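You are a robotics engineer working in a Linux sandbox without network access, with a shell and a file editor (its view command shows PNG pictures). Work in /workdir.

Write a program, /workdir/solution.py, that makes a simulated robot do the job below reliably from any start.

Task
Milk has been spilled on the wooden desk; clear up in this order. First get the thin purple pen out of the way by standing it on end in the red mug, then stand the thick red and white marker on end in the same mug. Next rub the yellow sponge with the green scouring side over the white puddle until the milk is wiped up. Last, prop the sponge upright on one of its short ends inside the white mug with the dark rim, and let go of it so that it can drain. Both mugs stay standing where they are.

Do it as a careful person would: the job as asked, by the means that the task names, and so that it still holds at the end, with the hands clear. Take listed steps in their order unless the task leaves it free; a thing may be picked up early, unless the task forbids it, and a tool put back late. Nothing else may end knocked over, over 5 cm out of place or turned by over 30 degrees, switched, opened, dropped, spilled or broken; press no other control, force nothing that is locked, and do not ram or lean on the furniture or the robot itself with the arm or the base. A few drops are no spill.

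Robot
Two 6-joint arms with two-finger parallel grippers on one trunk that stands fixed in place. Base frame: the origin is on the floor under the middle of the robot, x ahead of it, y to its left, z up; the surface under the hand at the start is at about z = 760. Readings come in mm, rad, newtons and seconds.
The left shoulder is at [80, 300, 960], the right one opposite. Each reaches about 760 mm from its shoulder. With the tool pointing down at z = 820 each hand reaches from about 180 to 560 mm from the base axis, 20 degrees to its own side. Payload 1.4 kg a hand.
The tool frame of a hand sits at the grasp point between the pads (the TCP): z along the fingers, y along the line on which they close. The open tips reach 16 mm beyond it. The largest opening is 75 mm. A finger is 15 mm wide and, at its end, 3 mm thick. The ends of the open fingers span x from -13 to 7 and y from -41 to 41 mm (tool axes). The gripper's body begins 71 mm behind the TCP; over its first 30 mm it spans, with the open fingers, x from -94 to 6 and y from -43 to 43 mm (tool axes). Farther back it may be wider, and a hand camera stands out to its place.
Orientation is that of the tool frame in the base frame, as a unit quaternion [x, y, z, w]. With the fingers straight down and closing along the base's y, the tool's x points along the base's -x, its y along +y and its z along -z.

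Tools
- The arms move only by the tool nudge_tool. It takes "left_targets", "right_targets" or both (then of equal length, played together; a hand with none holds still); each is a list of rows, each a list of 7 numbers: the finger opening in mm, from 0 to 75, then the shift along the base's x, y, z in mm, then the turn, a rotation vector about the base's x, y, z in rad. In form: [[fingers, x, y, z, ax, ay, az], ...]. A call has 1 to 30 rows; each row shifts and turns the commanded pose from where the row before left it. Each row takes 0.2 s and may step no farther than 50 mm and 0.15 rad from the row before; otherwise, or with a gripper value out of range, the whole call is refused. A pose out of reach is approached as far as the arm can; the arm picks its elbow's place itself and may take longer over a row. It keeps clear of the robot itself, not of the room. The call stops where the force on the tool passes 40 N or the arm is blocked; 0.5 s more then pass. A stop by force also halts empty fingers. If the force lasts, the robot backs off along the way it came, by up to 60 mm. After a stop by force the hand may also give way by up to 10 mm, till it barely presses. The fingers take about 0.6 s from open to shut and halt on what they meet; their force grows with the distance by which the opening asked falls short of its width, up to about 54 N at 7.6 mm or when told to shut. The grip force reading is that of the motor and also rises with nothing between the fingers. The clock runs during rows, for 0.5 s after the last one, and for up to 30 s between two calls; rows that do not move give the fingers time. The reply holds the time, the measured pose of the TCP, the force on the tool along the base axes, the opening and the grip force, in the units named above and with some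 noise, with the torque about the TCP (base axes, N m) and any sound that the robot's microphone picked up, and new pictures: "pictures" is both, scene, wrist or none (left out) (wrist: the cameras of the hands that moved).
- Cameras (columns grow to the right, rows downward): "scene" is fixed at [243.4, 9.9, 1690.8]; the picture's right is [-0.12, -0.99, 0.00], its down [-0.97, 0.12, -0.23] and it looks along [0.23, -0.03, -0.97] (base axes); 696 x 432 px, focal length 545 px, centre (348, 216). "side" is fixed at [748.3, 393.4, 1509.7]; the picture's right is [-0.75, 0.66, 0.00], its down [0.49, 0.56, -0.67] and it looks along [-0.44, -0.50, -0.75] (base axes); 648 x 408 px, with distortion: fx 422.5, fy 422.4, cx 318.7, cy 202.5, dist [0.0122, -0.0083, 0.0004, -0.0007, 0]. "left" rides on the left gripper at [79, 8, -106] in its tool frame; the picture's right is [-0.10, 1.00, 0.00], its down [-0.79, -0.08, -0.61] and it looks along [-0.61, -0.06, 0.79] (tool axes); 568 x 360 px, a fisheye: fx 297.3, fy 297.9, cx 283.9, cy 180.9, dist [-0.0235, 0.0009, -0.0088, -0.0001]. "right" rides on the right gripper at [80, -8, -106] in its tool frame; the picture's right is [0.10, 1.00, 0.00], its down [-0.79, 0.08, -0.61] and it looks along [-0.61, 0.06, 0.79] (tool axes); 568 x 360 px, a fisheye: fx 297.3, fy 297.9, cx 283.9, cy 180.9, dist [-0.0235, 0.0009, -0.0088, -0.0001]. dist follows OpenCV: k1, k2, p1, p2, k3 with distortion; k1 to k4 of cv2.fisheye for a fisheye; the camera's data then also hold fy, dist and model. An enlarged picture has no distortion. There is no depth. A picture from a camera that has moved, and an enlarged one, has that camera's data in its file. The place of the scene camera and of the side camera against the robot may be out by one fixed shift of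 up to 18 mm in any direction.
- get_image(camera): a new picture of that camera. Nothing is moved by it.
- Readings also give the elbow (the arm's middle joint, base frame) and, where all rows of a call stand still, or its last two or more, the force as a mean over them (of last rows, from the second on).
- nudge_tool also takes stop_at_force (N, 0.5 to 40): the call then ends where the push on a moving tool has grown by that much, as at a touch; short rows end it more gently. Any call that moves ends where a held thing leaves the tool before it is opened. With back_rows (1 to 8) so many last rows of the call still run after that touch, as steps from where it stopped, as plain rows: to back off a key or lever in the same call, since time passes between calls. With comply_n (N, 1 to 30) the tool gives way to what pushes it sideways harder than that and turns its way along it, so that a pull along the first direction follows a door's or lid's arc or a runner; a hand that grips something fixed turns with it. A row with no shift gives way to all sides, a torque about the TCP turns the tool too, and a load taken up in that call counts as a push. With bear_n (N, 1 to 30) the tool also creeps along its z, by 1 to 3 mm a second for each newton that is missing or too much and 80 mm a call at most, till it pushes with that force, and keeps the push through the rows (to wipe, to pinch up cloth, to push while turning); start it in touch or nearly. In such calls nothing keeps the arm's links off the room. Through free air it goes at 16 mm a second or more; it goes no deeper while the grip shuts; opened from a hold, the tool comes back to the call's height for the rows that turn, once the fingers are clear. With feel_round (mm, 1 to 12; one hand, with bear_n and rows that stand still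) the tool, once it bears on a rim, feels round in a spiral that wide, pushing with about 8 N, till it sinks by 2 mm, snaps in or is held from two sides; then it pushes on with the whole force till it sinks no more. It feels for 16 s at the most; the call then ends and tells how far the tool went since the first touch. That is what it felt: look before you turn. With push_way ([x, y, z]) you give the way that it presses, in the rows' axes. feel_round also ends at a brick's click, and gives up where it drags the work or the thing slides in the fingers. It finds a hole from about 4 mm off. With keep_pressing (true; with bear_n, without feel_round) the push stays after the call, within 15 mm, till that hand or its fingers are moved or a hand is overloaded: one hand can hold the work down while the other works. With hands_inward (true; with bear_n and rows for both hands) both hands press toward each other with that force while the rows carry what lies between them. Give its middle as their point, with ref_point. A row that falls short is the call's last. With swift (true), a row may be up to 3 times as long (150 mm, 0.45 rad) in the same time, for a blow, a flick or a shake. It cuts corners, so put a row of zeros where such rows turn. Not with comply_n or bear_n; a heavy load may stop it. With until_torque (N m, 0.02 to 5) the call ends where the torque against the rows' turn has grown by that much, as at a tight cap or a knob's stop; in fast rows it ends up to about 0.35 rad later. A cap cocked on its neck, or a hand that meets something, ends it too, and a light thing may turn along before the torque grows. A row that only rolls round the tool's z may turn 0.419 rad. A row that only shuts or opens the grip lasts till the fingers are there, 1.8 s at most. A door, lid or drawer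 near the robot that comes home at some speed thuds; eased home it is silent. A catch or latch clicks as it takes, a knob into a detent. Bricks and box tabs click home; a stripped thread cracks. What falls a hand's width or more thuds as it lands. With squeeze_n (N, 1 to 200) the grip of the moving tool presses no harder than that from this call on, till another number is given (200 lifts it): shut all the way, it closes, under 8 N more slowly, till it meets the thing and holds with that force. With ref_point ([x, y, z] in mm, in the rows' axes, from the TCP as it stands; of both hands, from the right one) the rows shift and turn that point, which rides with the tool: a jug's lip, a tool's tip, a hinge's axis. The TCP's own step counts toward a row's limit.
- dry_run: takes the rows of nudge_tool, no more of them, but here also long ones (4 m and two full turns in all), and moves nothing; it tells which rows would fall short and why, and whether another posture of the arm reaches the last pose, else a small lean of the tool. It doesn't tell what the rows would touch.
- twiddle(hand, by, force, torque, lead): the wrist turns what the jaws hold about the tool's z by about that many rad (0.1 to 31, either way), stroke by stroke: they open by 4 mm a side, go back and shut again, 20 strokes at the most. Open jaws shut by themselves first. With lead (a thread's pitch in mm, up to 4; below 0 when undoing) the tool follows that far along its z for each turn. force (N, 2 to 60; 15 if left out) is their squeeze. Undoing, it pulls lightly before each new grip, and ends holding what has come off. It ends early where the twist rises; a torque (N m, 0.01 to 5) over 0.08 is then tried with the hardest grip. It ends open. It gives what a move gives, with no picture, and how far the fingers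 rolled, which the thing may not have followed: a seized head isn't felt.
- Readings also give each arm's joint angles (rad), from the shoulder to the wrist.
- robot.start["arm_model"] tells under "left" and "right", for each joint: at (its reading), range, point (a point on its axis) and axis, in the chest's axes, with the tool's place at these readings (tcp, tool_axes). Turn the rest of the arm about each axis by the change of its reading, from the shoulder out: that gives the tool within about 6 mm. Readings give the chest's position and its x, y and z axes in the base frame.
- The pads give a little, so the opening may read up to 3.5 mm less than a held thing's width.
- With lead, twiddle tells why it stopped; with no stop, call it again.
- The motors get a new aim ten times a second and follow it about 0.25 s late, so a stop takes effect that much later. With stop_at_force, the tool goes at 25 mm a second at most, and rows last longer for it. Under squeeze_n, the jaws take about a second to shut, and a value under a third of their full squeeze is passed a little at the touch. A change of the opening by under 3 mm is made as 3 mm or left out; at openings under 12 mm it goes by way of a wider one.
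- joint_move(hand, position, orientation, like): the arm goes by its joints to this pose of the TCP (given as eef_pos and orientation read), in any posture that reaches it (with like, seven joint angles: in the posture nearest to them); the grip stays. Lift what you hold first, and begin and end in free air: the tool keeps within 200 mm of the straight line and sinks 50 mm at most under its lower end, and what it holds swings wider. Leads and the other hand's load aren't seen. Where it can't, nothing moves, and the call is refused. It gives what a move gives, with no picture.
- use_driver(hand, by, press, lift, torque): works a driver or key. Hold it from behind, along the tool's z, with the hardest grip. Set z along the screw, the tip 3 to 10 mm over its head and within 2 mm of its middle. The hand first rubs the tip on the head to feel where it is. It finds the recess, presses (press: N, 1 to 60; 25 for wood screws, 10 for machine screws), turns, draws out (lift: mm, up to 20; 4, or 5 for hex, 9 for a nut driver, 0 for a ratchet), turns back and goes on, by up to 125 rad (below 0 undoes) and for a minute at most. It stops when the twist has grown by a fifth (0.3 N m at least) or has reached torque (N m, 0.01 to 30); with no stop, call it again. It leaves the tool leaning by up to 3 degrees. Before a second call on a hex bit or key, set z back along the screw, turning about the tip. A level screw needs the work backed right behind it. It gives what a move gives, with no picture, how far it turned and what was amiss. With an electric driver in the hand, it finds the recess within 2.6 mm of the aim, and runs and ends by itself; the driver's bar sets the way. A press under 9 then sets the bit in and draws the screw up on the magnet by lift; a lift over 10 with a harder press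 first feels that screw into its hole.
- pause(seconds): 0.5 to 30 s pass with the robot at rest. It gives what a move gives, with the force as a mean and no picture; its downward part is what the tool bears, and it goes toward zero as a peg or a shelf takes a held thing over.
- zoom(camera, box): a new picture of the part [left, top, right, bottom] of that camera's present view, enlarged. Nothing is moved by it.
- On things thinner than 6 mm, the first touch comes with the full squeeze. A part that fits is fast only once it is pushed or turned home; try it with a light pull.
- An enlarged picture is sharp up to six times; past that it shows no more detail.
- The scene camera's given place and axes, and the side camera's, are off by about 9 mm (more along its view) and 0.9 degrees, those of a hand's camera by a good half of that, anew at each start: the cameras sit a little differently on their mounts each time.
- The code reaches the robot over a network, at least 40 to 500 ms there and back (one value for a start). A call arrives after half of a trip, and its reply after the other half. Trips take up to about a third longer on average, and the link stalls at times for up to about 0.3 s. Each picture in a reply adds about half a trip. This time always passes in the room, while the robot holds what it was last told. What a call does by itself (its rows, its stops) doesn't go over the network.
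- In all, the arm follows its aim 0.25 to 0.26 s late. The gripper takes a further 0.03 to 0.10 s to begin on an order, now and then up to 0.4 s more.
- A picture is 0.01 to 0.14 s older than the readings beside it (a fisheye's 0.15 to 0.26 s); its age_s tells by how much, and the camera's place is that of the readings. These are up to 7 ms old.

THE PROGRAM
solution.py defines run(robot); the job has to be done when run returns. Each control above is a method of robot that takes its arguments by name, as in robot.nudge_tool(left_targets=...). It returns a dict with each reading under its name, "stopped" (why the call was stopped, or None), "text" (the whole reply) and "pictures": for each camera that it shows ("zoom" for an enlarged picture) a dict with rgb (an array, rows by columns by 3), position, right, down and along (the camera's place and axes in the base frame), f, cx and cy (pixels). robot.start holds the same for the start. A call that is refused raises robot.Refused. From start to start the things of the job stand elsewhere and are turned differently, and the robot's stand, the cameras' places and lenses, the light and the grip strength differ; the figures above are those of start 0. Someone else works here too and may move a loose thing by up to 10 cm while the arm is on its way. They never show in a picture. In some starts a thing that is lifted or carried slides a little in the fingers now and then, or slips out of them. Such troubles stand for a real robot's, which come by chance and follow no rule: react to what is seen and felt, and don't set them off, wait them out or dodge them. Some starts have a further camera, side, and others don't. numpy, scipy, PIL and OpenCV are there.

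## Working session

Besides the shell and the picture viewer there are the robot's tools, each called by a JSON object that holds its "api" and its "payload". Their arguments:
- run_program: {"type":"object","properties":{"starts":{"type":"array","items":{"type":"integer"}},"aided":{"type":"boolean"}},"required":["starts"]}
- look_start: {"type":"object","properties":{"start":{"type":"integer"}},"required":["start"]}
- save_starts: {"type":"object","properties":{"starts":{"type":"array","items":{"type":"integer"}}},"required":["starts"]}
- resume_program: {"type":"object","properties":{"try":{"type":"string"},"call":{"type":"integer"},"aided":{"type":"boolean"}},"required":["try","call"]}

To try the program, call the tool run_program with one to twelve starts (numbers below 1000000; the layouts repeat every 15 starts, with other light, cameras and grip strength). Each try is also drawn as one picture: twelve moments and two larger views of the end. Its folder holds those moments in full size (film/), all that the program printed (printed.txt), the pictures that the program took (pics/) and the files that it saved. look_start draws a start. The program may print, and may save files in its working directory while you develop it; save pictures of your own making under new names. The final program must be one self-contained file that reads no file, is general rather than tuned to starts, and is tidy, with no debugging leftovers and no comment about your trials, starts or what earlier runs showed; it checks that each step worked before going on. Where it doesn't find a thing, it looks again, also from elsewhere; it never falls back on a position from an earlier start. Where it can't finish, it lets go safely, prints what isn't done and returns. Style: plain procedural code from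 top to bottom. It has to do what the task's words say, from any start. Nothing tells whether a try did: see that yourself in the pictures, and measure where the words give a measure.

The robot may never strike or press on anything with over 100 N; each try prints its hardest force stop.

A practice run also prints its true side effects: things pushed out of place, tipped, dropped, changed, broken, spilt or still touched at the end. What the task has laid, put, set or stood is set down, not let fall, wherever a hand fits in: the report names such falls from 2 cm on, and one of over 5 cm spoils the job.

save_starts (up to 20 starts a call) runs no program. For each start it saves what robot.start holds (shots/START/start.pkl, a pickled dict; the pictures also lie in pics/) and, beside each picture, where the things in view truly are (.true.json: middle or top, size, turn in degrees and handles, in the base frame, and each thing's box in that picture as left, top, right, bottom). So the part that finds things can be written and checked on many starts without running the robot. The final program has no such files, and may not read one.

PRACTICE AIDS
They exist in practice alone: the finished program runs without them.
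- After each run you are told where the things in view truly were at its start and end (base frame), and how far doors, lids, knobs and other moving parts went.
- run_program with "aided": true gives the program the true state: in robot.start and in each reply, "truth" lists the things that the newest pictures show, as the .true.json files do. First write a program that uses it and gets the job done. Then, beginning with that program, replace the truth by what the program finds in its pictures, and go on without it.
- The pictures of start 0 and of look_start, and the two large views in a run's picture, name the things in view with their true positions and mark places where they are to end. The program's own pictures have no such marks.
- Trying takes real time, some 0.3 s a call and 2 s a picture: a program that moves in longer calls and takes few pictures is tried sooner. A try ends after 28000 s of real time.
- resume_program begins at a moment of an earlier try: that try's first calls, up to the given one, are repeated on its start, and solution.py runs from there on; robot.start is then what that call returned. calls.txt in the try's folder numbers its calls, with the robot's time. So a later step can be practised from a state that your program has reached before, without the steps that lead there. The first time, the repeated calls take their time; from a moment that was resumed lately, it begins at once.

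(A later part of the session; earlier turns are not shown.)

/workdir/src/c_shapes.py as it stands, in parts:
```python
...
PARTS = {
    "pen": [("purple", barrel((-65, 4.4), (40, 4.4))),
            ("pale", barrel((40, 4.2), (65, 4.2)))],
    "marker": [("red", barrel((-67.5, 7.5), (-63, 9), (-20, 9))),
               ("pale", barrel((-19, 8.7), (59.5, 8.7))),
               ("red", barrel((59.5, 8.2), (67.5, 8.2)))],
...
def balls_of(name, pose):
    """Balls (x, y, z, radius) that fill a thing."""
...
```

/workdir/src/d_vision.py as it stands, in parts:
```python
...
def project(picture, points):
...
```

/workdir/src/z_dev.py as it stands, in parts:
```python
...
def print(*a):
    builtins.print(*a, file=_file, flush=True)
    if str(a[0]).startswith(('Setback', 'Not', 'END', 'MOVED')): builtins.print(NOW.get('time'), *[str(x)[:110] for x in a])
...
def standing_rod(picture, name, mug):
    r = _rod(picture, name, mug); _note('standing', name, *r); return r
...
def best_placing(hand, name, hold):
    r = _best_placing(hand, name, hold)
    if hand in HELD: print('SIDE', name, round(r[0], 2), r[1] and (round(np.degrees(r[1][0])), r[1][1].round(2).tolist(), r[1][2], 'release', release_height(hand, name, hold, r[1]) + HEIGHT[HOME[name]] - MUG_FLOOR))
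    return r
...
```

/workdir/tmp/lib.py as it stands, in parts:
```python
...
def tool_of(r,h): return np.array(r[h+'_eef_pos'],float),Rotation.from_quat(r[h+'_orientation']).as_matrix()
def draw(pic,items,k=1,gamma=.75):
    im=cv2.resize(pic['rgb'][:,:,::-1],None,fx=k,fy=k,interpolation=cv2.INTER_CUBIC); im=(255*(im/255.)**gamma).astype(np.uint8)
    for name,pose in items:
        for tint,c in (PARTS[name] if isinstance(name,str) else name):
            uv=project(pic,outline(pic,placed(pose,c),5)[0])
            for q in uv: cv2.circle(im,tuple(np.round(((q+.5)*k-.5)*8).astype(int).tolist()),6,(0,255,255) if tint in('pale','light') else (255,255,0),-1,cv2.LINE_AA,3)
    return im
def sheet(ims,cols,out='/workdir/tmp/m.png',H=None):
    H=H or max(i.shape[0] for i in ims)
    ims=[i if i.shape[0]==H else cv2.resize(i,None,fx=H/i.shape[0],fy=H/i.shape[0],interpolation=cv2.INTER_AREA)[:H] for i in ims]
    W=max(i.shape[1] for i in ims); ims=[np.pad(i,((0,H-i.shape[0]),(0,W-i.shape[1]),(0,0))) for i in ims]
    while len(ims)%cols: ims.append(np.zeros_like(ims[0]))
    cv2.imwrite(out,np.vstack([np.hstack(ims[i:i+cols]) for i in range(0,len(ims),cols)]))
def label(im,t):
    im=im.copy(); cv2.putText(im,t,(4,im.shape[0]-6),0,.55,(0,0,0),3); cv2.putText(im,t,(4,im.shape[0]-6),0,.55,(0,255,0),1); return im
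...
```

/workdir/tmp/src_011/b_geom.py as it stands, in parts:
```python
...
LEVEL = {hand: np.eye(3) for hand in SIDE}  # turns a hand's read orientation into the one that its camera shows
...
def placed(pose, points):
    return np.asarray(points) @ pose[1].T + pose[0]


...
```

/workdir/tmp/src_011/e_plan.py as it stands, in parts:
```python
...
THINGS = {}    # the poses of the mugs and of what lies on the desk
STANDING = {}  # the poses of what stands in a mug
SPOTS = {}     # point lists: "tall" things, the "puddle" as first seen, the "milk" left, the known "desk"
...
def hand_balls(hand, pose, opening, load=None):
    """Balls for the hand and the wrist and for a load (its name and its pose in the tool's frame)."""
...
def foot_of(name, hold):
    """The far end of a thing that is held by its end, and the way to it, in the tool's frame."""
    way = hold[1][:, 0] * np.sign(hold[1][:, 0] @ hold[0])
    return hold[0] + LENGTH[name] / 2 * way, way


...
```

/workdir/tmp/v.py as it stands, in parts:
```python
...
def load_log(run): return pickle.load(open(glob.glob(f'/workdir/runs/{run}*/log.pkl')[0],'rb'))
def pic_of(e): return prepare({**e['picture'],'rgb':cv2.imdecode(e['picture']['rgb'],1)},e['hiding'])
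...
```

```bash
cd /workdir; cat > tmp/chains.py <<'E'
import sys,re,glob
for f in sorted(glob.glob(f'/workdir/runs/{sys.argv[1]}*/log.txt')):
    out=[];last=None
    for l in open(f):
        if l.startswith('PLAN'): out.append('\n   '+l[5:8]+l.split()[2][0]); last=None
        m=re.search(r'\[(\d+)\] held \w+ q=(\S+) \[(.*?)\] foot \[(.*?)\] pitch (\S+)',l)
        if m:
            c=[float(x) for x in m[3].split()]; k=(round(float(m[5])),round(c[0]),round(c[1]),round(c[2]))
            if not last or max(abs(a-b) for a,b in zip(k,last))>2: out.append(f' [{m[1]}]{k[0]}({k[1]},{k[2]},{k[3]})q{m[2][1:]}'); last=k
    print(f.split('/')[-2],''.join(out))
E
python tmp/chains.py 012 | grep -v spom
```

```text
012_start10 
   pene [8]56(-34,0,38)q.57
   mare [26]56(-38,0,35)q.45 [27]54(-36,1,38)q.75
   spoe [63]56(-27,0,25)q.90
012_start11 
   pene [8]50(-31,0,42)q.68
   mare [26]50(-36,0,40)q.57
   spoe [64]49(-25,0,30)q.91
012_start12 
   pene [9]53(-29,0,41)q.76
   mare
   mare [35]53(-38,0,38)q.63
   spoe [72]54(-25,0,27)q.93
012_start13 
   pene [8]56(-31,0,39)q.64
   mare [26]50(-36,0,40)q.37 [27]46(-31,-1,41)q.55
   spoe [63]51(-22,0,29)q.88
012_start14 
   pene [8]58(-34,0,37)q.61
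   mare [25]53(-37,-1,37)q.59
   spoe [79]56(-28,0,29)q.87
012_start15 
   pene [9]53(-30,0,42)q.60
   mare [27]57(-35,-1,38)q.57 [29]57(-32,-1,36)q.41
   spoe [63]56(-28,0,25)q.86 [64]55(-24,0,24)q.86
012_start16 
   pene [8]47(-26,1,44)q.69 [14]44(-23,0,46)q.54
   mare [25]53(-38,-1,46)q.70 [27]52(-35,-2,42)q.66
   spoe [76]50(-27,0,28)q.82
012_start5 
   pene [8]56(-31,0,39)q.72
   mare [26]54(-37,-2,37)q.64 [28]54(-38,-2,40)q.54
   mare
   mare [52]53(-39,-1,36)q.68 [53]54(-42,-2,47)q.64
   spoe [90]55(-26,0,26)q.92
012_start6 
   pene [9]53(-29,0,40)q.62
   mare [26]54(-39,-2,37)q.63 [34]62(-43,-1,32)q.44
   mare [45]57(-40,0,34)q.67
   spoe [98]47(-25,0,31)q.93
012_start7 
   pene [8]50(-29,0,43)q.62
   mare [26]51(-35,-1,40)q.56
   spoe [62]54(-26,0,25)q.93 [67]57(-25,0,24)q.74 [69]54(-23,0,24)q.80
012_start8 
   pene [8]55(-30,-1,40)q.77 [9]52(-26,-1,42)q.77
   mare [25]47(-35,1,45)q.73
   spoe [64]50(-26,0,33)q.89 [65]50(-22,0,30)q.87 [73]44(-20,0,35)q.85
012_start9 
   pene [8]52(-28,0,42)q.69
   mare [26]46(-20,-1,30)q.39 [27]40(-25,-1,41)q.62
   spoe [63]49(-27,0,29)q.90
```

```bash
cd /workdir; cat > tmp/mugs.py <<'E'
import sys,re,glob
for f in sorted(glob.glob(f'/workdir/runs/{sys.argv[1]}*/log.txt')):
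    last={};cur='';plan=''
    for l in open(f):
        if re.match(r'\d+ t=',l): cur=' '.join(l.split()[:4])+' '+re.sub(' +',' ',re.search(r'lag \[.*?\]',l)[0])
        if l.startswith('PLAN'): plan=l[5:8]
        if 'truth' in l:
            T={k:(c,t) for k,c,t in eval(l.split('truth')[1])}
            for k in ('mug','enamel mug'):
                if k in T and k in last and (max(abs(a-b) for a,b in zip(T[k][0],last[k][0]))>1.5 or (T[k][1] or 0)>1): print(f.split('/')[-2],plan,cur,k,last[k],T[k])
            last.update(T)
E
python tmp/mugs.py 012; python tmp/p.py 012_start9 55 76 | grep -E "TRUE|held|SIDE|stand_in" | cut -c1-150;  python tmp/p.py 012_start10 57 76 | cut -c1-150
```

```text
012_start10 mar 69 t=80.2 l stand_in_mug/glide lag [ 1.3 -4.3 47.8] mug ([556.0, 108.0, 807.0], 0) ([567.0, 109.0, 807.0], 0)
012_start10 mar 71 t=81.7 l stand_in_mug/let_go/set_fingers lag [ 4. -5.5 51.5] mug ([567.0, 109.0, 807.0], 0) ([566.0, 109.0, 808.0], 2)
012_start10 mar 72 t=83.5 l stand_in_mug/let_go/glide lag [ 0.3 0.4 -4.5] mug ([566.0, 109.0, 808.0], 2) ([568.0, 108.0, 807.0], 0)
012_start13 spo 153 t=176.1 r stand_in_mug/let_go/glide lag [ -1.3 -3.2 -14.2] enamel mug ([567.0, -226.0, 800.0], 0) ([564.0, -227.0, 800.0], 0)
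012_start14 mar 68 t=76.6 l stand_in_mug/let_go/set_fingers lag [-0.9 -2.2 6.3] mug ([548.0, 70.0, 807.0], 0) ([546.0, 71.0, 809.0], 2)
012_start14 mar 69 t=78.4 l stand_in_mug/let_go/glide lag [-3.5 1. -8.4] mug ([546.0, 71.0, 809.0], 2) ([547.0, 69.0, 807.0], 0)
012_start5 mar 67 t=74.1 l stand_in_mug/glide lag [ 0.3 -0.5 34.7] mug ([514.0, 128.0, 807.0], 0) ([519.0, 128.0, 807.0], 0)
012_start9 spo 157 t=190.3 r stand_in_mug/let_go/glide lag [ -2.7 2.8 -12.5] enamel mug ([542.0, -180.0, 800.0], 0) ([537.0, -180.0, 800.0], 0)
     TRUE marker pen [431, 250, 855] 2
 [26] held marker q=0.39 [-19.8 -1.2 30.3] foot [-68.2 -0.6 77.3] pitch 45.9
SIDE marker 0.51 (96, [0.0, 0.0, 1.0], array([8.5, -8.5, 0. ]), 'release', np.float64(3.0))
     TRUE marker pen [523, 244, 960] 83
 [27] held marker q=0.62 [-25.1 -1.2 41.3] foot [-68.5 -1.5 93. ] pitch 40.0
 [28] held marker q=0.64 [-25.1 -1.2 41.3] foot [-68.5 -1.5 93. ] pitch 40.0
SIDE marker 0.35 (90, [-0.11, 0.04, 0.99], array([12., 0., 0.]), 'release', np.float64(3.0))
     TRUE marker pen [523, 140, 955] 88
 [30] held marker q=0.57 [-25.1 -1.2 41.3] foot [-68.5 -1.5 93. ] pitch 40.0
     TRUE marker pen [530, 130, 947] 88
 [31] held marker q=0.62 [-25.1 -1.2 41.3] foot [-68.5 -1.5 93. ] pitch 40.0
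65 t=76.7 l stand_in_mug/glide n=5 [522.5 126.5 955.5] lag [0.6 1.8 6. ] Fz 0.1 o 19.2 21.9 
     TRUE marker pen [532, 129, 903] 88
 [32] held marker q=0.62 [-25.1 -1.2 41.3] foot [-68.5 -1.5 93. ] pitch 40.0
67 t=79.2 l stand_in_mug/glide n=8 [530.3 121.2 887. ] lag [2. 0.4 10. ] Fz 2.8 o 19.2 21.7 
     TRUE marker pen [540, 124, 835] 88
 [33] held marker q=0.60 [-25.1 -1.2 41.3] foot [-68.5 -1.5 93. ] pitch 40.0
69 t=80.5 l stand_in_mug/glide n=2 [529.8 120.1 886.5] lag [3.7 -1.3 16.1] Fz 3.8 o 19.2 21.0 
     TRUE marker pen [540, 123, 835] 87
 [34] held marker q=0.46 [-25.1 -1.2 41.3] foot [-68.5 -1.5 93. ] pitch 40.0
71 t=81.8 l stand_in_mug/let_go/set_fingers n=1 [528.9 120.6 880.9] lag [2.8 -0.8 10.5] Fz 2.2 o 42.1 0.0 
     TRUE marker pen [533, 117, 834] 79
72 t=83.7 l stand_in_mug/let_go/glide n=6 [524.1 121.4 943.7] lag [-2. 0. -6.7] Fz -2.2 o 42.1 0.1 
     TRUE pen [511, 123, 829] 106 marker pen [522, 115, 828] 63
57 t=68.9 l come/travel n=14 [435.3 24.9 1016.3] lag [-0.9 -0.7 -0.5] Fz -1.7 o 15.9 20.9 
     TRUE marker pen [439, 9, 959] 79
 [27] held marker q=0.75 [-36.2 0.8 37.9] foot [-91.1 0.9 77.2] pitch 54.4
 [27] q=0.71 there [552.9 96.5 858.3] level [-2.1 0.4]
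 [28] held marker q=0.76 [-36.2 0.8 37.9] foot [-91.1 0.9 77.2] pitch 54.4
SIDE marker 0.52 (-132, [-0.22, 0.09, 0.97], array([12., 0., 0.]), 'release', np.float64(3.0))
61 t=72.4 l come/steer n=7 [515.6 108.5 1016.2] lag [0.7 -1.8 -7.3] Fz 0.1 o 15.9 20.4 
     TRUE marker pen [532, 105, 959] 97
 [30] held marker q=0.55 [-36.2 0.8 37.9] foot [-91.1 0.9 77.2] pitch 54.4
 [30] q=0.67 there [559.2 94.9 862.2] level [-2.1 0.4]
63 t=74.0 l come/steer n=3 [526.2 105.8 1000.3] lag [-1.8 -0.4 1.5] Fz 0.4 o 15.9 21.1 
     TRUE marker pen [543, 102, 945] 97
 [31] held marker q=0.64 [-36.2 0.8 37.9] foot [-91.1 0.9 77.2] pitch 54.4
 [31] q=0.57 there [560.1 94.4 862.2] level [-2.1 0.4]
65 t=75.9 l stand_in_mug/glide n=5 [536.5 100.7 963.2] lag [-0.6 -1.4 5.5] Fz 1.8 o 15.9 20.6 
     TRUE marker pen [554, 97, 908] 97
 [32] held marker q=0.66 [-36.2 0.8 37.9] foot [-91.1 0.9 77.2] pitch 54.4
 [32] q=0.77 there [559. 95.7 863.2] level [-2.1 0.4]
67 t=78.4 l stand_in_mug/glide n=8 [549.4 95. 913.6] lag [-0.8 -3.5 28.3] Fz 6.1 o 15.9 21.0 
     TRUE pen [544, 84, 828] 106 mug [556, 108, 807]  marker pen [568, 94, 860] 100
 [33] held marker q=0.62 [-36.2 0.8 37.9] foot [-91.1 0.9 77.2] pitch 54.4
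 [33] q=0.78 there [560.4 95. 857.8] level [-2.1 0.4]
69 t=80.2 l stand_in_mug/glide n=4 [555. 92.4 903.8] lag [1.3 -4.3 47.8] Fz 8.9 o 15.9 21.1 
     TRUE pen [562, 86, 823] 113 mug [567, 109, 807]  marker pen [577, 93, 853] 103
 [34] held marker q=0.57 [-36.2 0.8 37.9] foot [-91.1 0.9 77.2] pitch 54.4
 [34] q=0.79 there [572.1 95.9 855.7] level [-2.1 0.4]
71 t=81.7 l stand_in_mug/let_go/set_fingers n=1 [557.7 91.2 907.5] lag [4. -5.5 51.5] Fz 9.2 o 41.6 0.0 
     TRUE pen [560, 89, 824] 112 mug [566, 109, 808] 2 marker pen [572, 96, 854] 107
72 t=83.5 l stand_in_mug/let_go/glide n=6 [554. 97.1 931.5] lag [0.3 0.4 -4.5] Fz -1.7 o 41.9 0.0 
     TRUE pen [562, 95, 823] 107 mug [568, 108, 807]  marker pen [561, 80, 830] 104
 [35] q=0.83 there [571.9 95.9 859.8] level [-2.1 0.4]
 [35] standing marker q=0.89 [549. 103.7 836.2] x [-0.04, 0.17, 0.98]
74 t=88.9 l survey/park/travel n=22 [292.8 350.1 964.6] lag [2.8 0.1 4.6] Fz 1.5 o 74.8 0.1 
 handle red mug 104
 [37] standing pen q=1.00 [566.3 93.6 830.2] x [0.04, -0.13, 0.99]
 [37] standing marker q=1.00 [566.1 91.8 826.4] x [0.04, 0.44, 0.9]
 handle white mug 56
SURVEY 88.9 lying ['sponge', 'red mug', 'white mug'] standing ['pen', 'marker'] puddle 4328 [414.7 -73.9 760. ]
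PLAN sponge middle 0.27 right [77.8 14.3 -5.7] (40.0, 8) cpu 0.2
```

```bash
cd /workdir/tmp; cat > t10.py <<'E'
from v import *
ims=[]
for s in (5,6,7,8,9,10,11,12,13,14,15,16):
    L,M=load_log(f'012_start{s}')
    c=[i for i,e in enumerate(L) if e['where'].startswith('stand_in_mug/come_to_mug/look_at_load') and 'pen' in e['standing'] and 'marker' in str(e['held'])]
    e=L[c[1]]; pic=pic_of(e); mug=e['things']['red mug']
    new,shown=standing_rod(pic,'pen',mug); old=e['standing']['pen']
    k=4; cx,cy=project(pic,mug[0]).astype(int); r=50
    im=draw(pic,[([('pale',PARTS['pen'][0][1])],old),([('x',PARTS['pen'][0][1])],new)],k,.6)[max(cy-r,0)*k:(cy+r)*k,(cx-r)*k:(cx+r)*k]
    def d(p):
        a=p[1][:,0]*np.sign(p[1][2,0]); f=p[0]-65*a-mug[0]; t=f+a*(-f[2]/a[2]); return f'{f[:2]}->{t[:2]}'
    print(s,c[1],'old',d(old),'new',d(new),round(shown,2)); ims.append(label(im,str(s)))
sheet(ims,4,H=330)
E
python t10.py
```

```text
5 28 old [0. 0.]->[-28. -12.] new [ 4. 28.]->[-28. -12.] 0.95
6 28 old [-4. -4.]->[-28.  -4.] new [12. 12.]->[-20.   8.] 1.0
7 28 old [ 4. 12.]->[-28.   4.] new [4. 4.]->[-28.   0.] 1.0
8 27 old [ 8. 24.]->[-28.  12.] new [0. 8.]->[-20.  24.] 1.0
9 28 old [4. 4.]->[-28.   0.] new [8. 0.]->[-28.  -8.] 0.95
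10 28 old [8. 0.]->[-28.  -4.] new [ -4. -28.]->[-24. -20.] 0.0
11 28 old [12.  4.]->[-28.  -8.] new [4. 4.]->[-28.  -4.] 1.0
12 37 old [12. -4.]->[-20. -12.] new [-20.  16.]->[-24. -12.] 0.95
13 28 old [ 4. -4.]->[-28.  -4.] new [4. 4.]->[-28.   0.] 0.95
14 27 old [-16.   8.]->[-28.  -4.] new [8. 8.]->[-20.   4.] 1.0
15 29 old [8. 0.]->[-28.  -8.] new [ 4. -4.]->[-28. -12.] 1.0
16 27 old [8. 0.]->[-16. -24.] new [8. 0.]->[-12. -28.] 1.0
```

View /workdir/tmp/m.png

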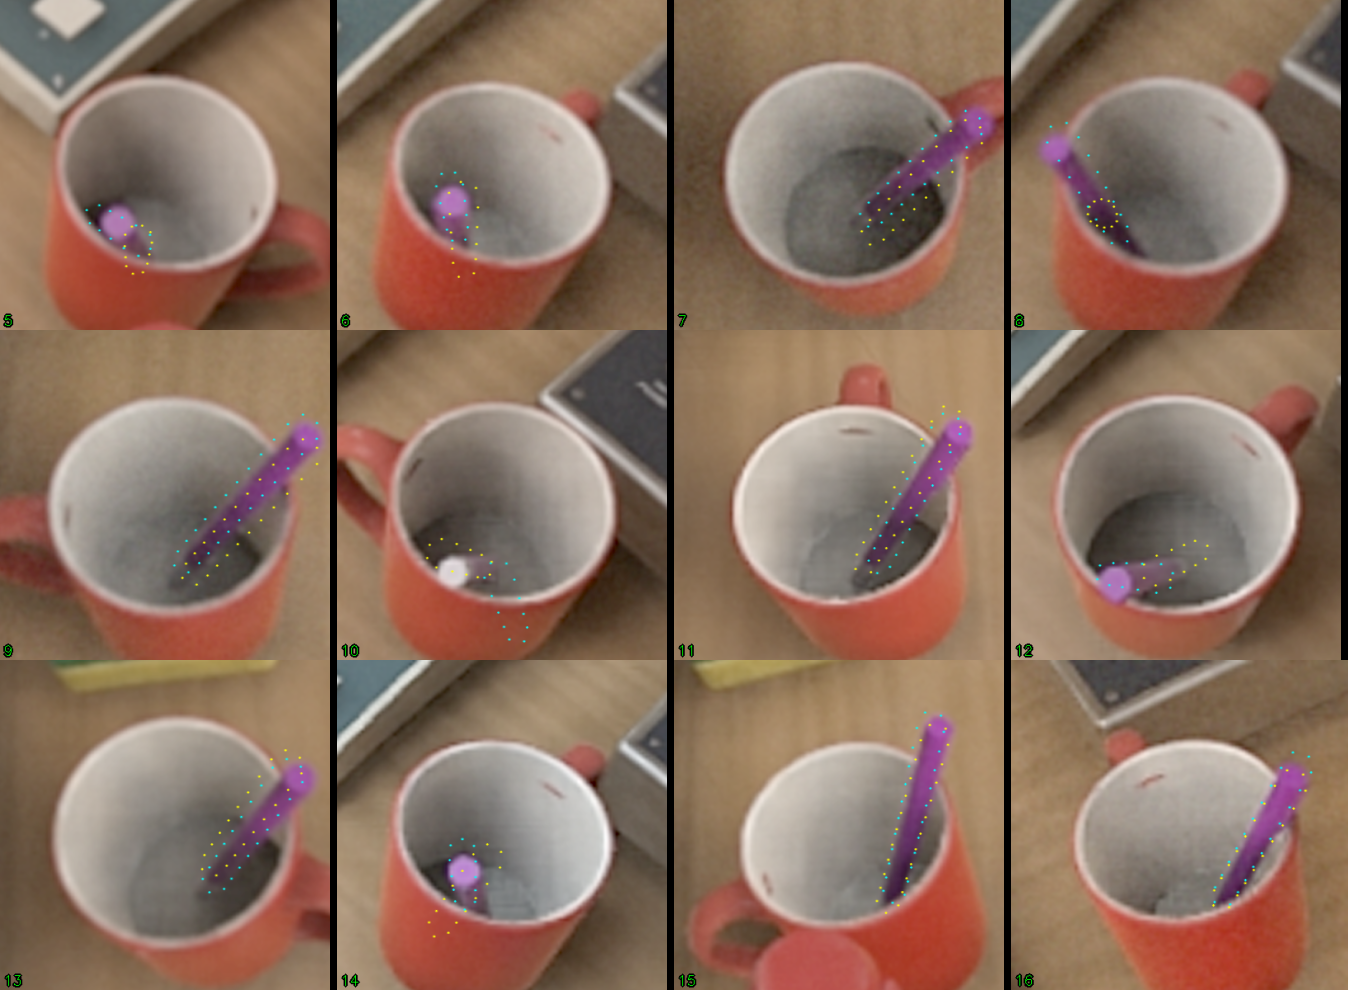

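```bash
cd /workdir/tmp; cat > t11.py <<'E'
from v import *
for s in (5,6,7,8,9,10,11,12,13,14,15,16):
    L,M=load_log(f'012_start{s}')
    c=[i for i,e in enumerate(L) if e['where'].startswith('stand_in_mug/look_at_load') and 'marker' in str(e['held'])]
    e=L[c[1]]; h=list(e['held'])[0]; LEVEL.update(e['level']); t=tool_of(e['now'],h); t=t[0],LEVEL[h]@t[1]
    b=balls_of('pen',e['standing']['pen']); hb=hand_balls(h,t,20)
    d=(np.linalg.norm(hb[:,None,:3]-b[:,:3],axis=2)-b[:,3]-hb[:,3:]).min()
    THINGS.clear();THINGS.update(e['things']);STANDING.clear();STANDING.update(e['standing']);SPOTS.update(e['spots'])
    r=best_placing(h,'marker',e['held'][h][1])
    print(s,h,'hand-pen',round(d,1),'foot over floor',(placed(t,foot_of(*e['held'][h])[0])-e['things']['red mug'][0]+90*Z),'plan',round(r[0],2),round(np.degrees(r[1][0])),r[1][1].round(2).tolist(),r[1][2])
E
python t11.py; cd ..; for s in 13 6 16; do echo; grep -E " wipe n=|wipe/touch" runs/012_start$s/log.txt | sed -E 's/ +/ /g; s/stopped in (row [0-9]*).*(held|force).*/\1 \2/; s/\] \[[-0-9. ]*\] F/] F/' | cut -c1-140 | tail -19 | awk '{$2="";$3="";print}' | sed 's/wipe//' | head -$([ $s = 13 ] && echo 19 || echo 14); done
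```

```text
5 left hand-pen 2.5 foot over floor [32.   1.6 36.9] plan 0.34 -132 [-0.22, 0.08, 0.97] [8.5 8.5 0. ]
6 left hand-pen 1.1 foot over floor [26.   4.9 21.4] plan 0.39 -138 [-0.21, 0.1, 0.97] [8.5 8.5 0. ]
7 left hand-pen 16.9 foot over floor [14.8 -9.9  2.6] plan 0.36 90 [-0.11, 0.05, 0.99] [ 8.5 -8.5  0. ]
8 left hand-pen -2.3 foot over floor [ 8.7 -7.1  2.4] plan 0.53 -144 [-0.2, 0.11, 0.97] [0. 0. 0.]
9 left hand-pen 19.6 foot over floor [19.3 -4.1  7.2] plan 0.36 90 [-0.11, 0.04, 0.99] [12.  0.  0.]
10 left hand-pen 1.4 foot over floor [27.3 -3.2 26.8] plan 0.53 -132 [-0.22, 0.09, 0.97] [8.5 8.5 0. ]
11 left hand-pen 19.4 foot over floor [ 15.9 -10.5   3.5] plan 0.39 90 [-0.11, 0.05, 0.99] [ 8.5 -8.5  0. ]
12 left hand-pen 9.1 foot over floor [-1.2 10.9 20.3] plan 0.35 -138 [0.0, 0.0, 1.0] [-8.5  8.5  0. ]
13 left hand-pen 13.9 foot over floor [22.8 -5.4  2.2] plan 0.41 90 [-0.21, 0.09, 0.97] [12.  0.  0.]
14 left hand-pen 5.7 foot over floor [11.2 -3.4  5. ] plan 0.29 -138 [-0.21, 0.11, 0.97] [8.5 8.5 0. ]
15 left hand-pen 13.7 foot over floor [19.2 -3.8  4. ] plan 0.33 90 [-0.22, 0.08, 0.97] [12.  0.  0.]
16 right hand-pen 8.1 foot over floor [ 5.9 13.2 -2.9] plan 0.5 150 [-0.19, -0.13, 0.97] [ 0. 12.  0.]

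98   /touch_down/glide n=2 [458.4 -68.7 795.4] lag [0.4 3.8 3.7] F [0.4, 0.5, 1.1] o 42.8 7.4
99   /touch_down/glide n=2 [459.3 -68.8 790.5] lag [1.3 3.7 4.8] F [0.2, 0.5, 1.0] o 42.8 7.2
100   /touch_down/glide n=2 [460.8 -68.2 787.6] lag [2.8 4.3 7.9] F [-1.6, 0.4, 3.4] o 42.8 8.0
101   /touch_down/glide n=2 [461.6 -67.4 785.8] lag [ 3.6 5.1 12.1] F [-1.9, -0.8, 4.7] o 42.8 7.3
102    n=30 [437.7 -81. 785.6] lag [ 9.2 18. 13.9] F [-2.2, 3.5, 1.9] o 42.8 7.1
103    n=30 [471.7 -92. 786. ] lag [ 58.2 -22. 14.3] F [1.1, 0.4, 1.2] o 42.8 7.4 row 5 force

147    n=30 [ 395.3 -120.1 776.3] lag [28.1 -1. 13.8] F [4.7, 0.8, 2.4] o 42.0 7.2
148    n=9 [ 402.4 -124. 775.6] lag [-8.8 -4.9 13.1] F [-5.1, -4.2, 14.4] o 41.8 6.6
186   /touch_down/glide n=2 [397.5 -90.3 789.2] lag [1.6 0.9 3.7] F [0.1, 0.3, 1.8] o 42.2 8.2
187   /touch_down/glide n=2 [397.9 -89.7 783.4] lag [2. 1.5 3.9] F [0.9, 0.3, 0.9] o 42.2 7.8
188   /touch_down/glide n=2 [398.6 -89.6 780.7] lag [2.7 1.6 7.2] F [-0.6, 0.1, 3.7] o 42.2 8.5
189   /touch_down/glide n=2 [399.2 -89.2 777.9] lag [ 3.3 2. 10.4] F [-0.4, -0.1, 6.7] o 42.2 8.1
190    n=30 [ 401.3 -105.1 780.5] lag [33.3 14.4 15. ] F [0.1, 0.6, 1.2] o 42.2 8.2 row 19 held
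191    n=30 [ 404. -103.6 780.3] lag [23.3 26.3 14.8] F [-1.3, -0.8, 2.7] o 42.2 8.1 row 4 held
192    n=30 [411.6 -95. 780.5] lag [-1.8 35.1 15. ] F [0.2, -0.3, 1.5] o 42.2 7.6 row 5 held
193    n=30 [405.6 -55.1 779.4] lag [-34.6 35.4 13.9] F [-0.2, -0.6, 0.6] o 42.2 7.4 row 5 held
194    n=30 [ 385.5 -100.6 779.3] lag [-28.1 -50.3 13.8] F [1.7, 1.7, 0.6] o 42.2 7.7 row 7 held
195    n=30 [ 395.6 -113.1 780.2] lag [ 42.6 -22.6 14.7] F [-1.3, -0.3, 1.7] o 42.2 7.9 row 4 held
196    n=30 [ 395.4 -112.1 781. ] lag [21.7 1.7 15.5] F [-1.0, -0.5, 2.0] o 42.2 7.4 row 3 held
197    n=30 [ 398.9 -109.7 780.5] lag [12.4 6.2 15. ] F [-1.2, -0.3, 2.0] o 42.2 7.7 row 3 held

109    n=26 [ 423. -174.9 779.7] lag [ 8.3 0.2 25.3] F [0.7, 0.1, 1.4] o 42.2 6.4 row 3 held
110    n=25 [ 423.4 -178.6 781.5] lag [ 8.7 -3.5 27.1] F [1.0, 0.8, 1.0] o 42.2 6.5 row 13 held
147   /touch_down/glide n=2 [ 386.7 -174.2 789. ] lag [-1.3 7.2 0.9] F [0.0, -0.4, 1.6] o 42.2 7.0
148   /touch_down/glide n=2 [ 387. -173.9 784.3] lag [-1. 7.5 2.2] F [-0.4, 0.6, 1.5] o 42.2 6.5
149   /touch_down/glide n=2 [ 387.9 -174.2 781.2] lag [-0.1 7.2 5.1] F [-1.8, 0.4, 3.2] o 42.2 7.4
150   /touch_down/glide n=2 [ 388.2 -173.7 779.1] lag [0.2 7.7 9. ] F [-0.7, 0.1, 7.3] o 42.2 7.7
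151    n=30 [ 385.5 -178.7 782.4] lag [28.3 23.9 14.3] F [-0.5, -0.5, 2.2] o 42.2 7.1 row 20 held
152    n=30 [ 385.9 -176.8 781.4] lag [-0.3 39.6 13.3] F [-0.9, -0.9, 1.7] o 42.2 7.4 row 4 held
153    n=30 [ 406.4 -151.8 779. ] lag [-10.2 52.2 10.9] F [0.2, 0.0, 0.9] o 42.2 8.0 row 6 held
154    n=30 [ 370.7 -189.8 782.8] lag [-46.2 -46.9 14.7] F [-0.2, 0.1, 2.0] o 42.2 7.0 row 11 held
155    n=30 [ 380.8 -189. 782.9] lag [ 5.1 10. 14.8] F [-0.7, -0.9, 1.6] o 42.2 6.7 row 3 held
156    n=30 [ 389.6 -184.9 781.3] lag [ 3.4 10.7 13.2] F [-0.9, -1.0, 2.1] o 42.2 7.4 row 4 held
157    n=30 [ 412.9 -148.3 779.3] lag [18.9 33.1 11.2] F [0.1, -0.1, 1.0] o 42.2 7.0 row 6 held
158    n=29 [ 367.3 -189.3 782.8] lag [-18.9 -15.7 14.7] F [0.2, 0.5, 2.4] o 42.2 6.8 row 10 held
```

```bash
cd /workdir && wc -l src/*.py && cat src/a_head.py src/b_geom.py src/c_shapes.py
```

```text
   20 src/a_head.py
  105 src/b_geom.py
  100 src/c_shapes.py
  335 src/d_vision.py
  219 src/e_plan.py
  116 src/f_motion.py
  206 src/g_look.py
  263 src/h_job.py
   77 src/z_dev.py
 1441 total
"""Stand the pen and the marker in the red mug, wipe up the milk, stand the sponge in the white mug.

Lengths are in mm, angles in rad. A pose is a pair (position, rotation matrix) in the base frame.
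"""
import re

import cv2
import numpy as np
from scipy.spatial import cKDTree
from scipy.spatial.transform import Rotation

X, Y, Z = np.eye(3)
DESK = 760.0
SIDE = {"left": 1, "right": -1}


class Setback(Exception):
    """A step has not worked; the program looks at the desk again and starts that step anew."""


# ---------------------------------------------------------------- geometry and arm kinematics

JOINT_RANGE = np.array([[-2.583, 3.019], [-1.536, 2.059], [0.035, 3.054],
                        [-1.536, 1.536], [0.035, 3.107], [-2.059, 2.059]])
UPPER_ARM = 264.0
FOREARM = np.array([245.0, 0, 60])
WRIST_LINK = 74.0
WRIST_TO_TCP = np.array([44.0, 0, 166.3])
FINGERS_DOWN = np.diag([-1.0, 1, -1])
LEVEL = {hand: np.eye(3) for hand in SIDE}  # turns a hand's read orientation into the one that its camera shows


def rot(vector):
    return cv2.Rodrigues(np.asarray(vector, float))[0]


def rotvec(matrix):
    return Rotation.from_matrix(matrix).as_rotvec()


def unit(vector):
    return vector / np.linalg.norm(vector, axis=-1, keepdims=True)


def heading(angle):
    return np.array([np.cos(angle), np.sin(angle), 0])


def bearing(vector):
    return np.arctan2(vector[1], vector[0])


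def compose(a, b):
    return a[0] + a[1] @ b[0], a[1] @ b[1]


def invert(pose):
    return -pose[1].T @ pose[0], pose[1].T


def moved(pose, shift):
    return pose[0] + shift, pose[1]


def placed(pose, points):
    return np.asarray(points) @ pose[1].T + pose[0]


def levelling(pose):
    """The small turn that sets a resting thing level."""
    axis = pose[1][:, np.abs(pose[1][2]).argmax()]
    return rot(np.cross(axis * np.sign(axis[2]), Z))


def attitude(azimuth, lean):
    """Tool axes with -x heading to the azimuth and the fingers leaning that way from straight down."""
    return rot(azimuth * Z) @ rot(-lean * Y) @ FINGERS_DOWN


def arm_chain(hand, q):
    """The places of shoulder, elbow and both wrist joints, and the tool's pose."""
    side = SIDE[hand]
    axes = rot(-side * q[0] * Z)
    shoulder = np.array([60.0, 300 * side, 960]) + 20 * axes[:, 0]
    axes = axes @ rot(q[1] * Y)
    elbow = shoulder + UPPER_ARM * axes[:, 2]
    axes = axes @ rot((q[2] - np.pi / 2) * Y)
    cuff = elbow + axes @ FOREARM
    axes = axes @ rot((q[3] - np.pi / 2) * Y)
    wrist = cuff - WRIST_LINK * axes[:, 2]
    axes = axes @ rot(side * (q[4] - np.pi / 2) * X) @ rot(side * q[5] * Z) @ FINGERS_DOWN
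    return [shoulder, elbow, cuff, wrist], (wrist + axes @ WRIST_TO_TCP, LEVEL[hand] @ axes)


def joints_for(hand, pose):
    """The joint angles that give a tool pose, or None where it is too far away."""
    side, axes = SIDE[hand], LEVEL[hand].T @ pose[1]
    wrist = pose[0] - axes @ WRIST_TO_TCP - [60, 300 * side, 960]
    yaw = bearing(wrist)
    axes = rot(-yaw * Z) @ axes
    pitch = np.arctan2(-axes[2, 2], axes[0, 2])
    out = np.hypot(wrist[0], wrist[1]) - 20 - WRIST_LINK * np.cos(pitch)
    up = wrist[2] + WRIST_LINK * np.sin(pitch)
    forearm = np.linalg.norm(FOREARM)
    cosine = (out ** 2 + up ** 2 - UPPER_ARM ** 2 - forearm ** 2) / (2 * UPPER_ARM * forearm)
    if abs(cosine) > 1:
        return None
    bend = np.arccos(cosine)
    shoulder = np.arctan2(out, up) - np.arctan2(forearm * np.sin(bend), UPPER_ARM + forearm * cosine)
    elbow = bend + np.arctan2(FOREARM[2], FOREARM[0])
    rest = rot((np.pi / 2 - pitch) * Y) @ axes @ FINGERS_DOWN
    return np.array([-side * yaw, shoulder, elbow, pitch - shoulder - elbow + np.pi / 2,
                     side * np.arctan2(-rest[1, 2], rest[2, 2]) + np.pi / 2,
                     side * np.arctan2(-rest[0, 1], rest[0, 0])])


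def slack(hand, pose):
    """How far the joints stay from their limits in this pose; 200 mm of spare reach count as 1 rad."""
    q = joints_for(hand, pose)
    if q is None:
        return -1.0
    spare_reach = (UPPER_ARM + np.linalg.norm(FOREARM)) * (1 - np.cos((q[2] - bearing(FOREARM[::2])) / 2)) - 2
    return min((q - JOINT_RANGE[:, 0]).min(), (JOINT_RANGE[:, 1] - q).min(), spare_reach / 200)


# ---------------------------------------------------------------- shapes

def circle(radius, z, count=48):
    angles = np.linspace(0, 2 * np.pi, count, endpoint=False)
    return np.c_[radius * np.cos(angles), radius * np.sin(angles), np.full(count, float(z))]


def box(low, high):
    return np.array([[x, y, z] for x in (low[0], high[0]) for y in (low[1], high[1]) for z in (low[2], high[2])], float)


def barrel(*sections):
    """Corners of a round body along x, from its sections (x, radius)."""
    return np.vstack([circle(radius, x, 20)[:, [2, 0, 1]] for x, radius in sections])


def slab(length, width, corner, low, high):
    """Corners of a block with rounded upright edges."""
    arc = circle(corner, 0, 16)
    rim = np.vstack([arc + [sx * (length / 2 - corner), sy * (width / 2 - corner), 0]
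                     for sx in (-1, 1) for sy in (-1, 1)])
    rim = rim[cv2.convexHull(rim[:, :2].astype(np.float32), returnPoints=False).ravel()]
    return np.vstack([rim + low * Z, rim + high * Z])


# Each thing is a list of convex parts with their tints, and the height of its origin over the desk.
PARTS = {
    "pen": [("purple", barrel((-65, 4.4), (40, 4.4))),
            ("pale", barrel((40, 4.2), (65, 4.2)))],
    "marker": [("red", barrel((-67.5, 7.5), (-63, 9), (-20, 9))),
               ("pale", barrel((-19, 8.7), (59.5, 8.7))),
               ("red", barrel((59.5, 8.2), (67.5, 8.2)))],
    "sponge": [("green", slab(94, 64, 8, 9, 15.5)),
               ("foam", slab(94, 64, 8, -15.5, 15.5)),
               ("yellow", slab(94, 64, 8, -15.5, 9))],
    "pinched sponge": [("yellow", box((-46, -24, -15.5), (-42, 24, 9))),
                       ("dim green", box((-46, -24, 9), (46, 24, 15.5)))],
    "red mug": [("pale", circle(37.5, 0)),
                ("red", np.vstack([circle(39, 0), circle(39, -92)]))],
    "white mug": [("rim", circle(41.3, -1.5)),
                  ("pale", np.vstack([circle(42, -1.5), circle(40.5, -74), circle(36, -80)]))],
}
HEIGHT = {"pen": 4.4, "marker": 9.0, "sponge": 15.5, "red mug": 95.0, "white mug": 80.0}
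LENGTH = {"pen": 130.0, "marker": 135.0, "sponge": 94.0}
WIDTH = {"pen": 8.8, "marker": 17.5, "sponge": 64.0}
MUG_FLOOR = 5.0
MUGS = ("red mug", "white mug")
RODS = ("pen", "marker")
HOME = {"pen": "red mug", "marker": "red mug", "sponge": "white mug"}
FINGERTIP = np.array([6.0, 0, 16])
PINCH = np.array([1.0, 0, 11])
HAND_CAMERA = np.array([80.0, 0, -106])

# Sections of a finger across the tool's z: z, the x of its back edge, its thickness.
FINGER = [(16, -6, 3), (0, -20, 5.5), (-22, -37, 13), (-45, -72, 26), (-71, -94, 28)]


def finger_pieces(opening):
    """The convex pieces of both fingers in the tool's frame, the two tips first."""
    return [np.array([[x, side * (opening / 2 + y), z] for z, back, thick in pair
                      for x in (6, back) for y in (0, thick)], float)
            for pair in zip(FINGER, FINGER[1:]) for side in (-1, 1)]


def hand_pieces(opening):
    """The convex pieces of the whole hand: fingers, rail, block, motor, stalk and camera."""
    return finger_pieces(opening) + [box((-94, -43, -90), (6, 43, -64)), box((-92, -18, -108), (-72, 18, -85)),
                                     box((-73, -29, -190), (-15, 29, -90)), box((-15, -12, -126), (80, 12, -114)),
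                                     box((77, -21, -131), (102, 21, -103))]


def hand_points(opening):
    """Points that cover the hand, about 9 mm apart."""
    shares = np.linspace(0, 1, 10)[:, None, None, None]
    points = np.vstack([(piece + shares * (piece[:, None] - piece)).reshape(-1, 3) for piece in hand_pieces(opening)])
    points = points[np.argsort(-np.linalg.norm(points - [-20, 0, -60], axis=1))]
    return points[np.unique(np.round(points / 9), axis=0, return_index=True)[1]]


def balls(points, radius):
    return np.c_[points, np.full(len(points), float(radius))]


def body_of(name, pose):
    return [placed(pose, corners) for _, corners in PARTS[name]]


def handle_points(pose):
    """Points along the upper bow of a mug's handle, which lies on the mug's x."""
    return placed(pose, [[47, 0, -15], [55, 0, -15], [62, 0, -19], [68, 0, -27], [70, 0, -38]])


def balls_of(name, pose):
    """Balls (x, y, z, radius) that fill a thing."""
    if name in MUGS:
        return np.vstack([balls([pose[0] - 42 * Z], 42), balls(handle_points(pose), 7)])
    radius = min(HEIGHT[name], 10)
    size = np.array([LENGTH[name] / 2, WIDTH[name] / 2, HEIGHT[name]]) - radius
    grid = np.meshgrid(*(np.linspace(-half, half, 1 + int(half / 6)) for half in np.maximum(size, 0)))
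    return balls(placed(pose, np.reshape(grid, (3, -1)).T), radius)
```

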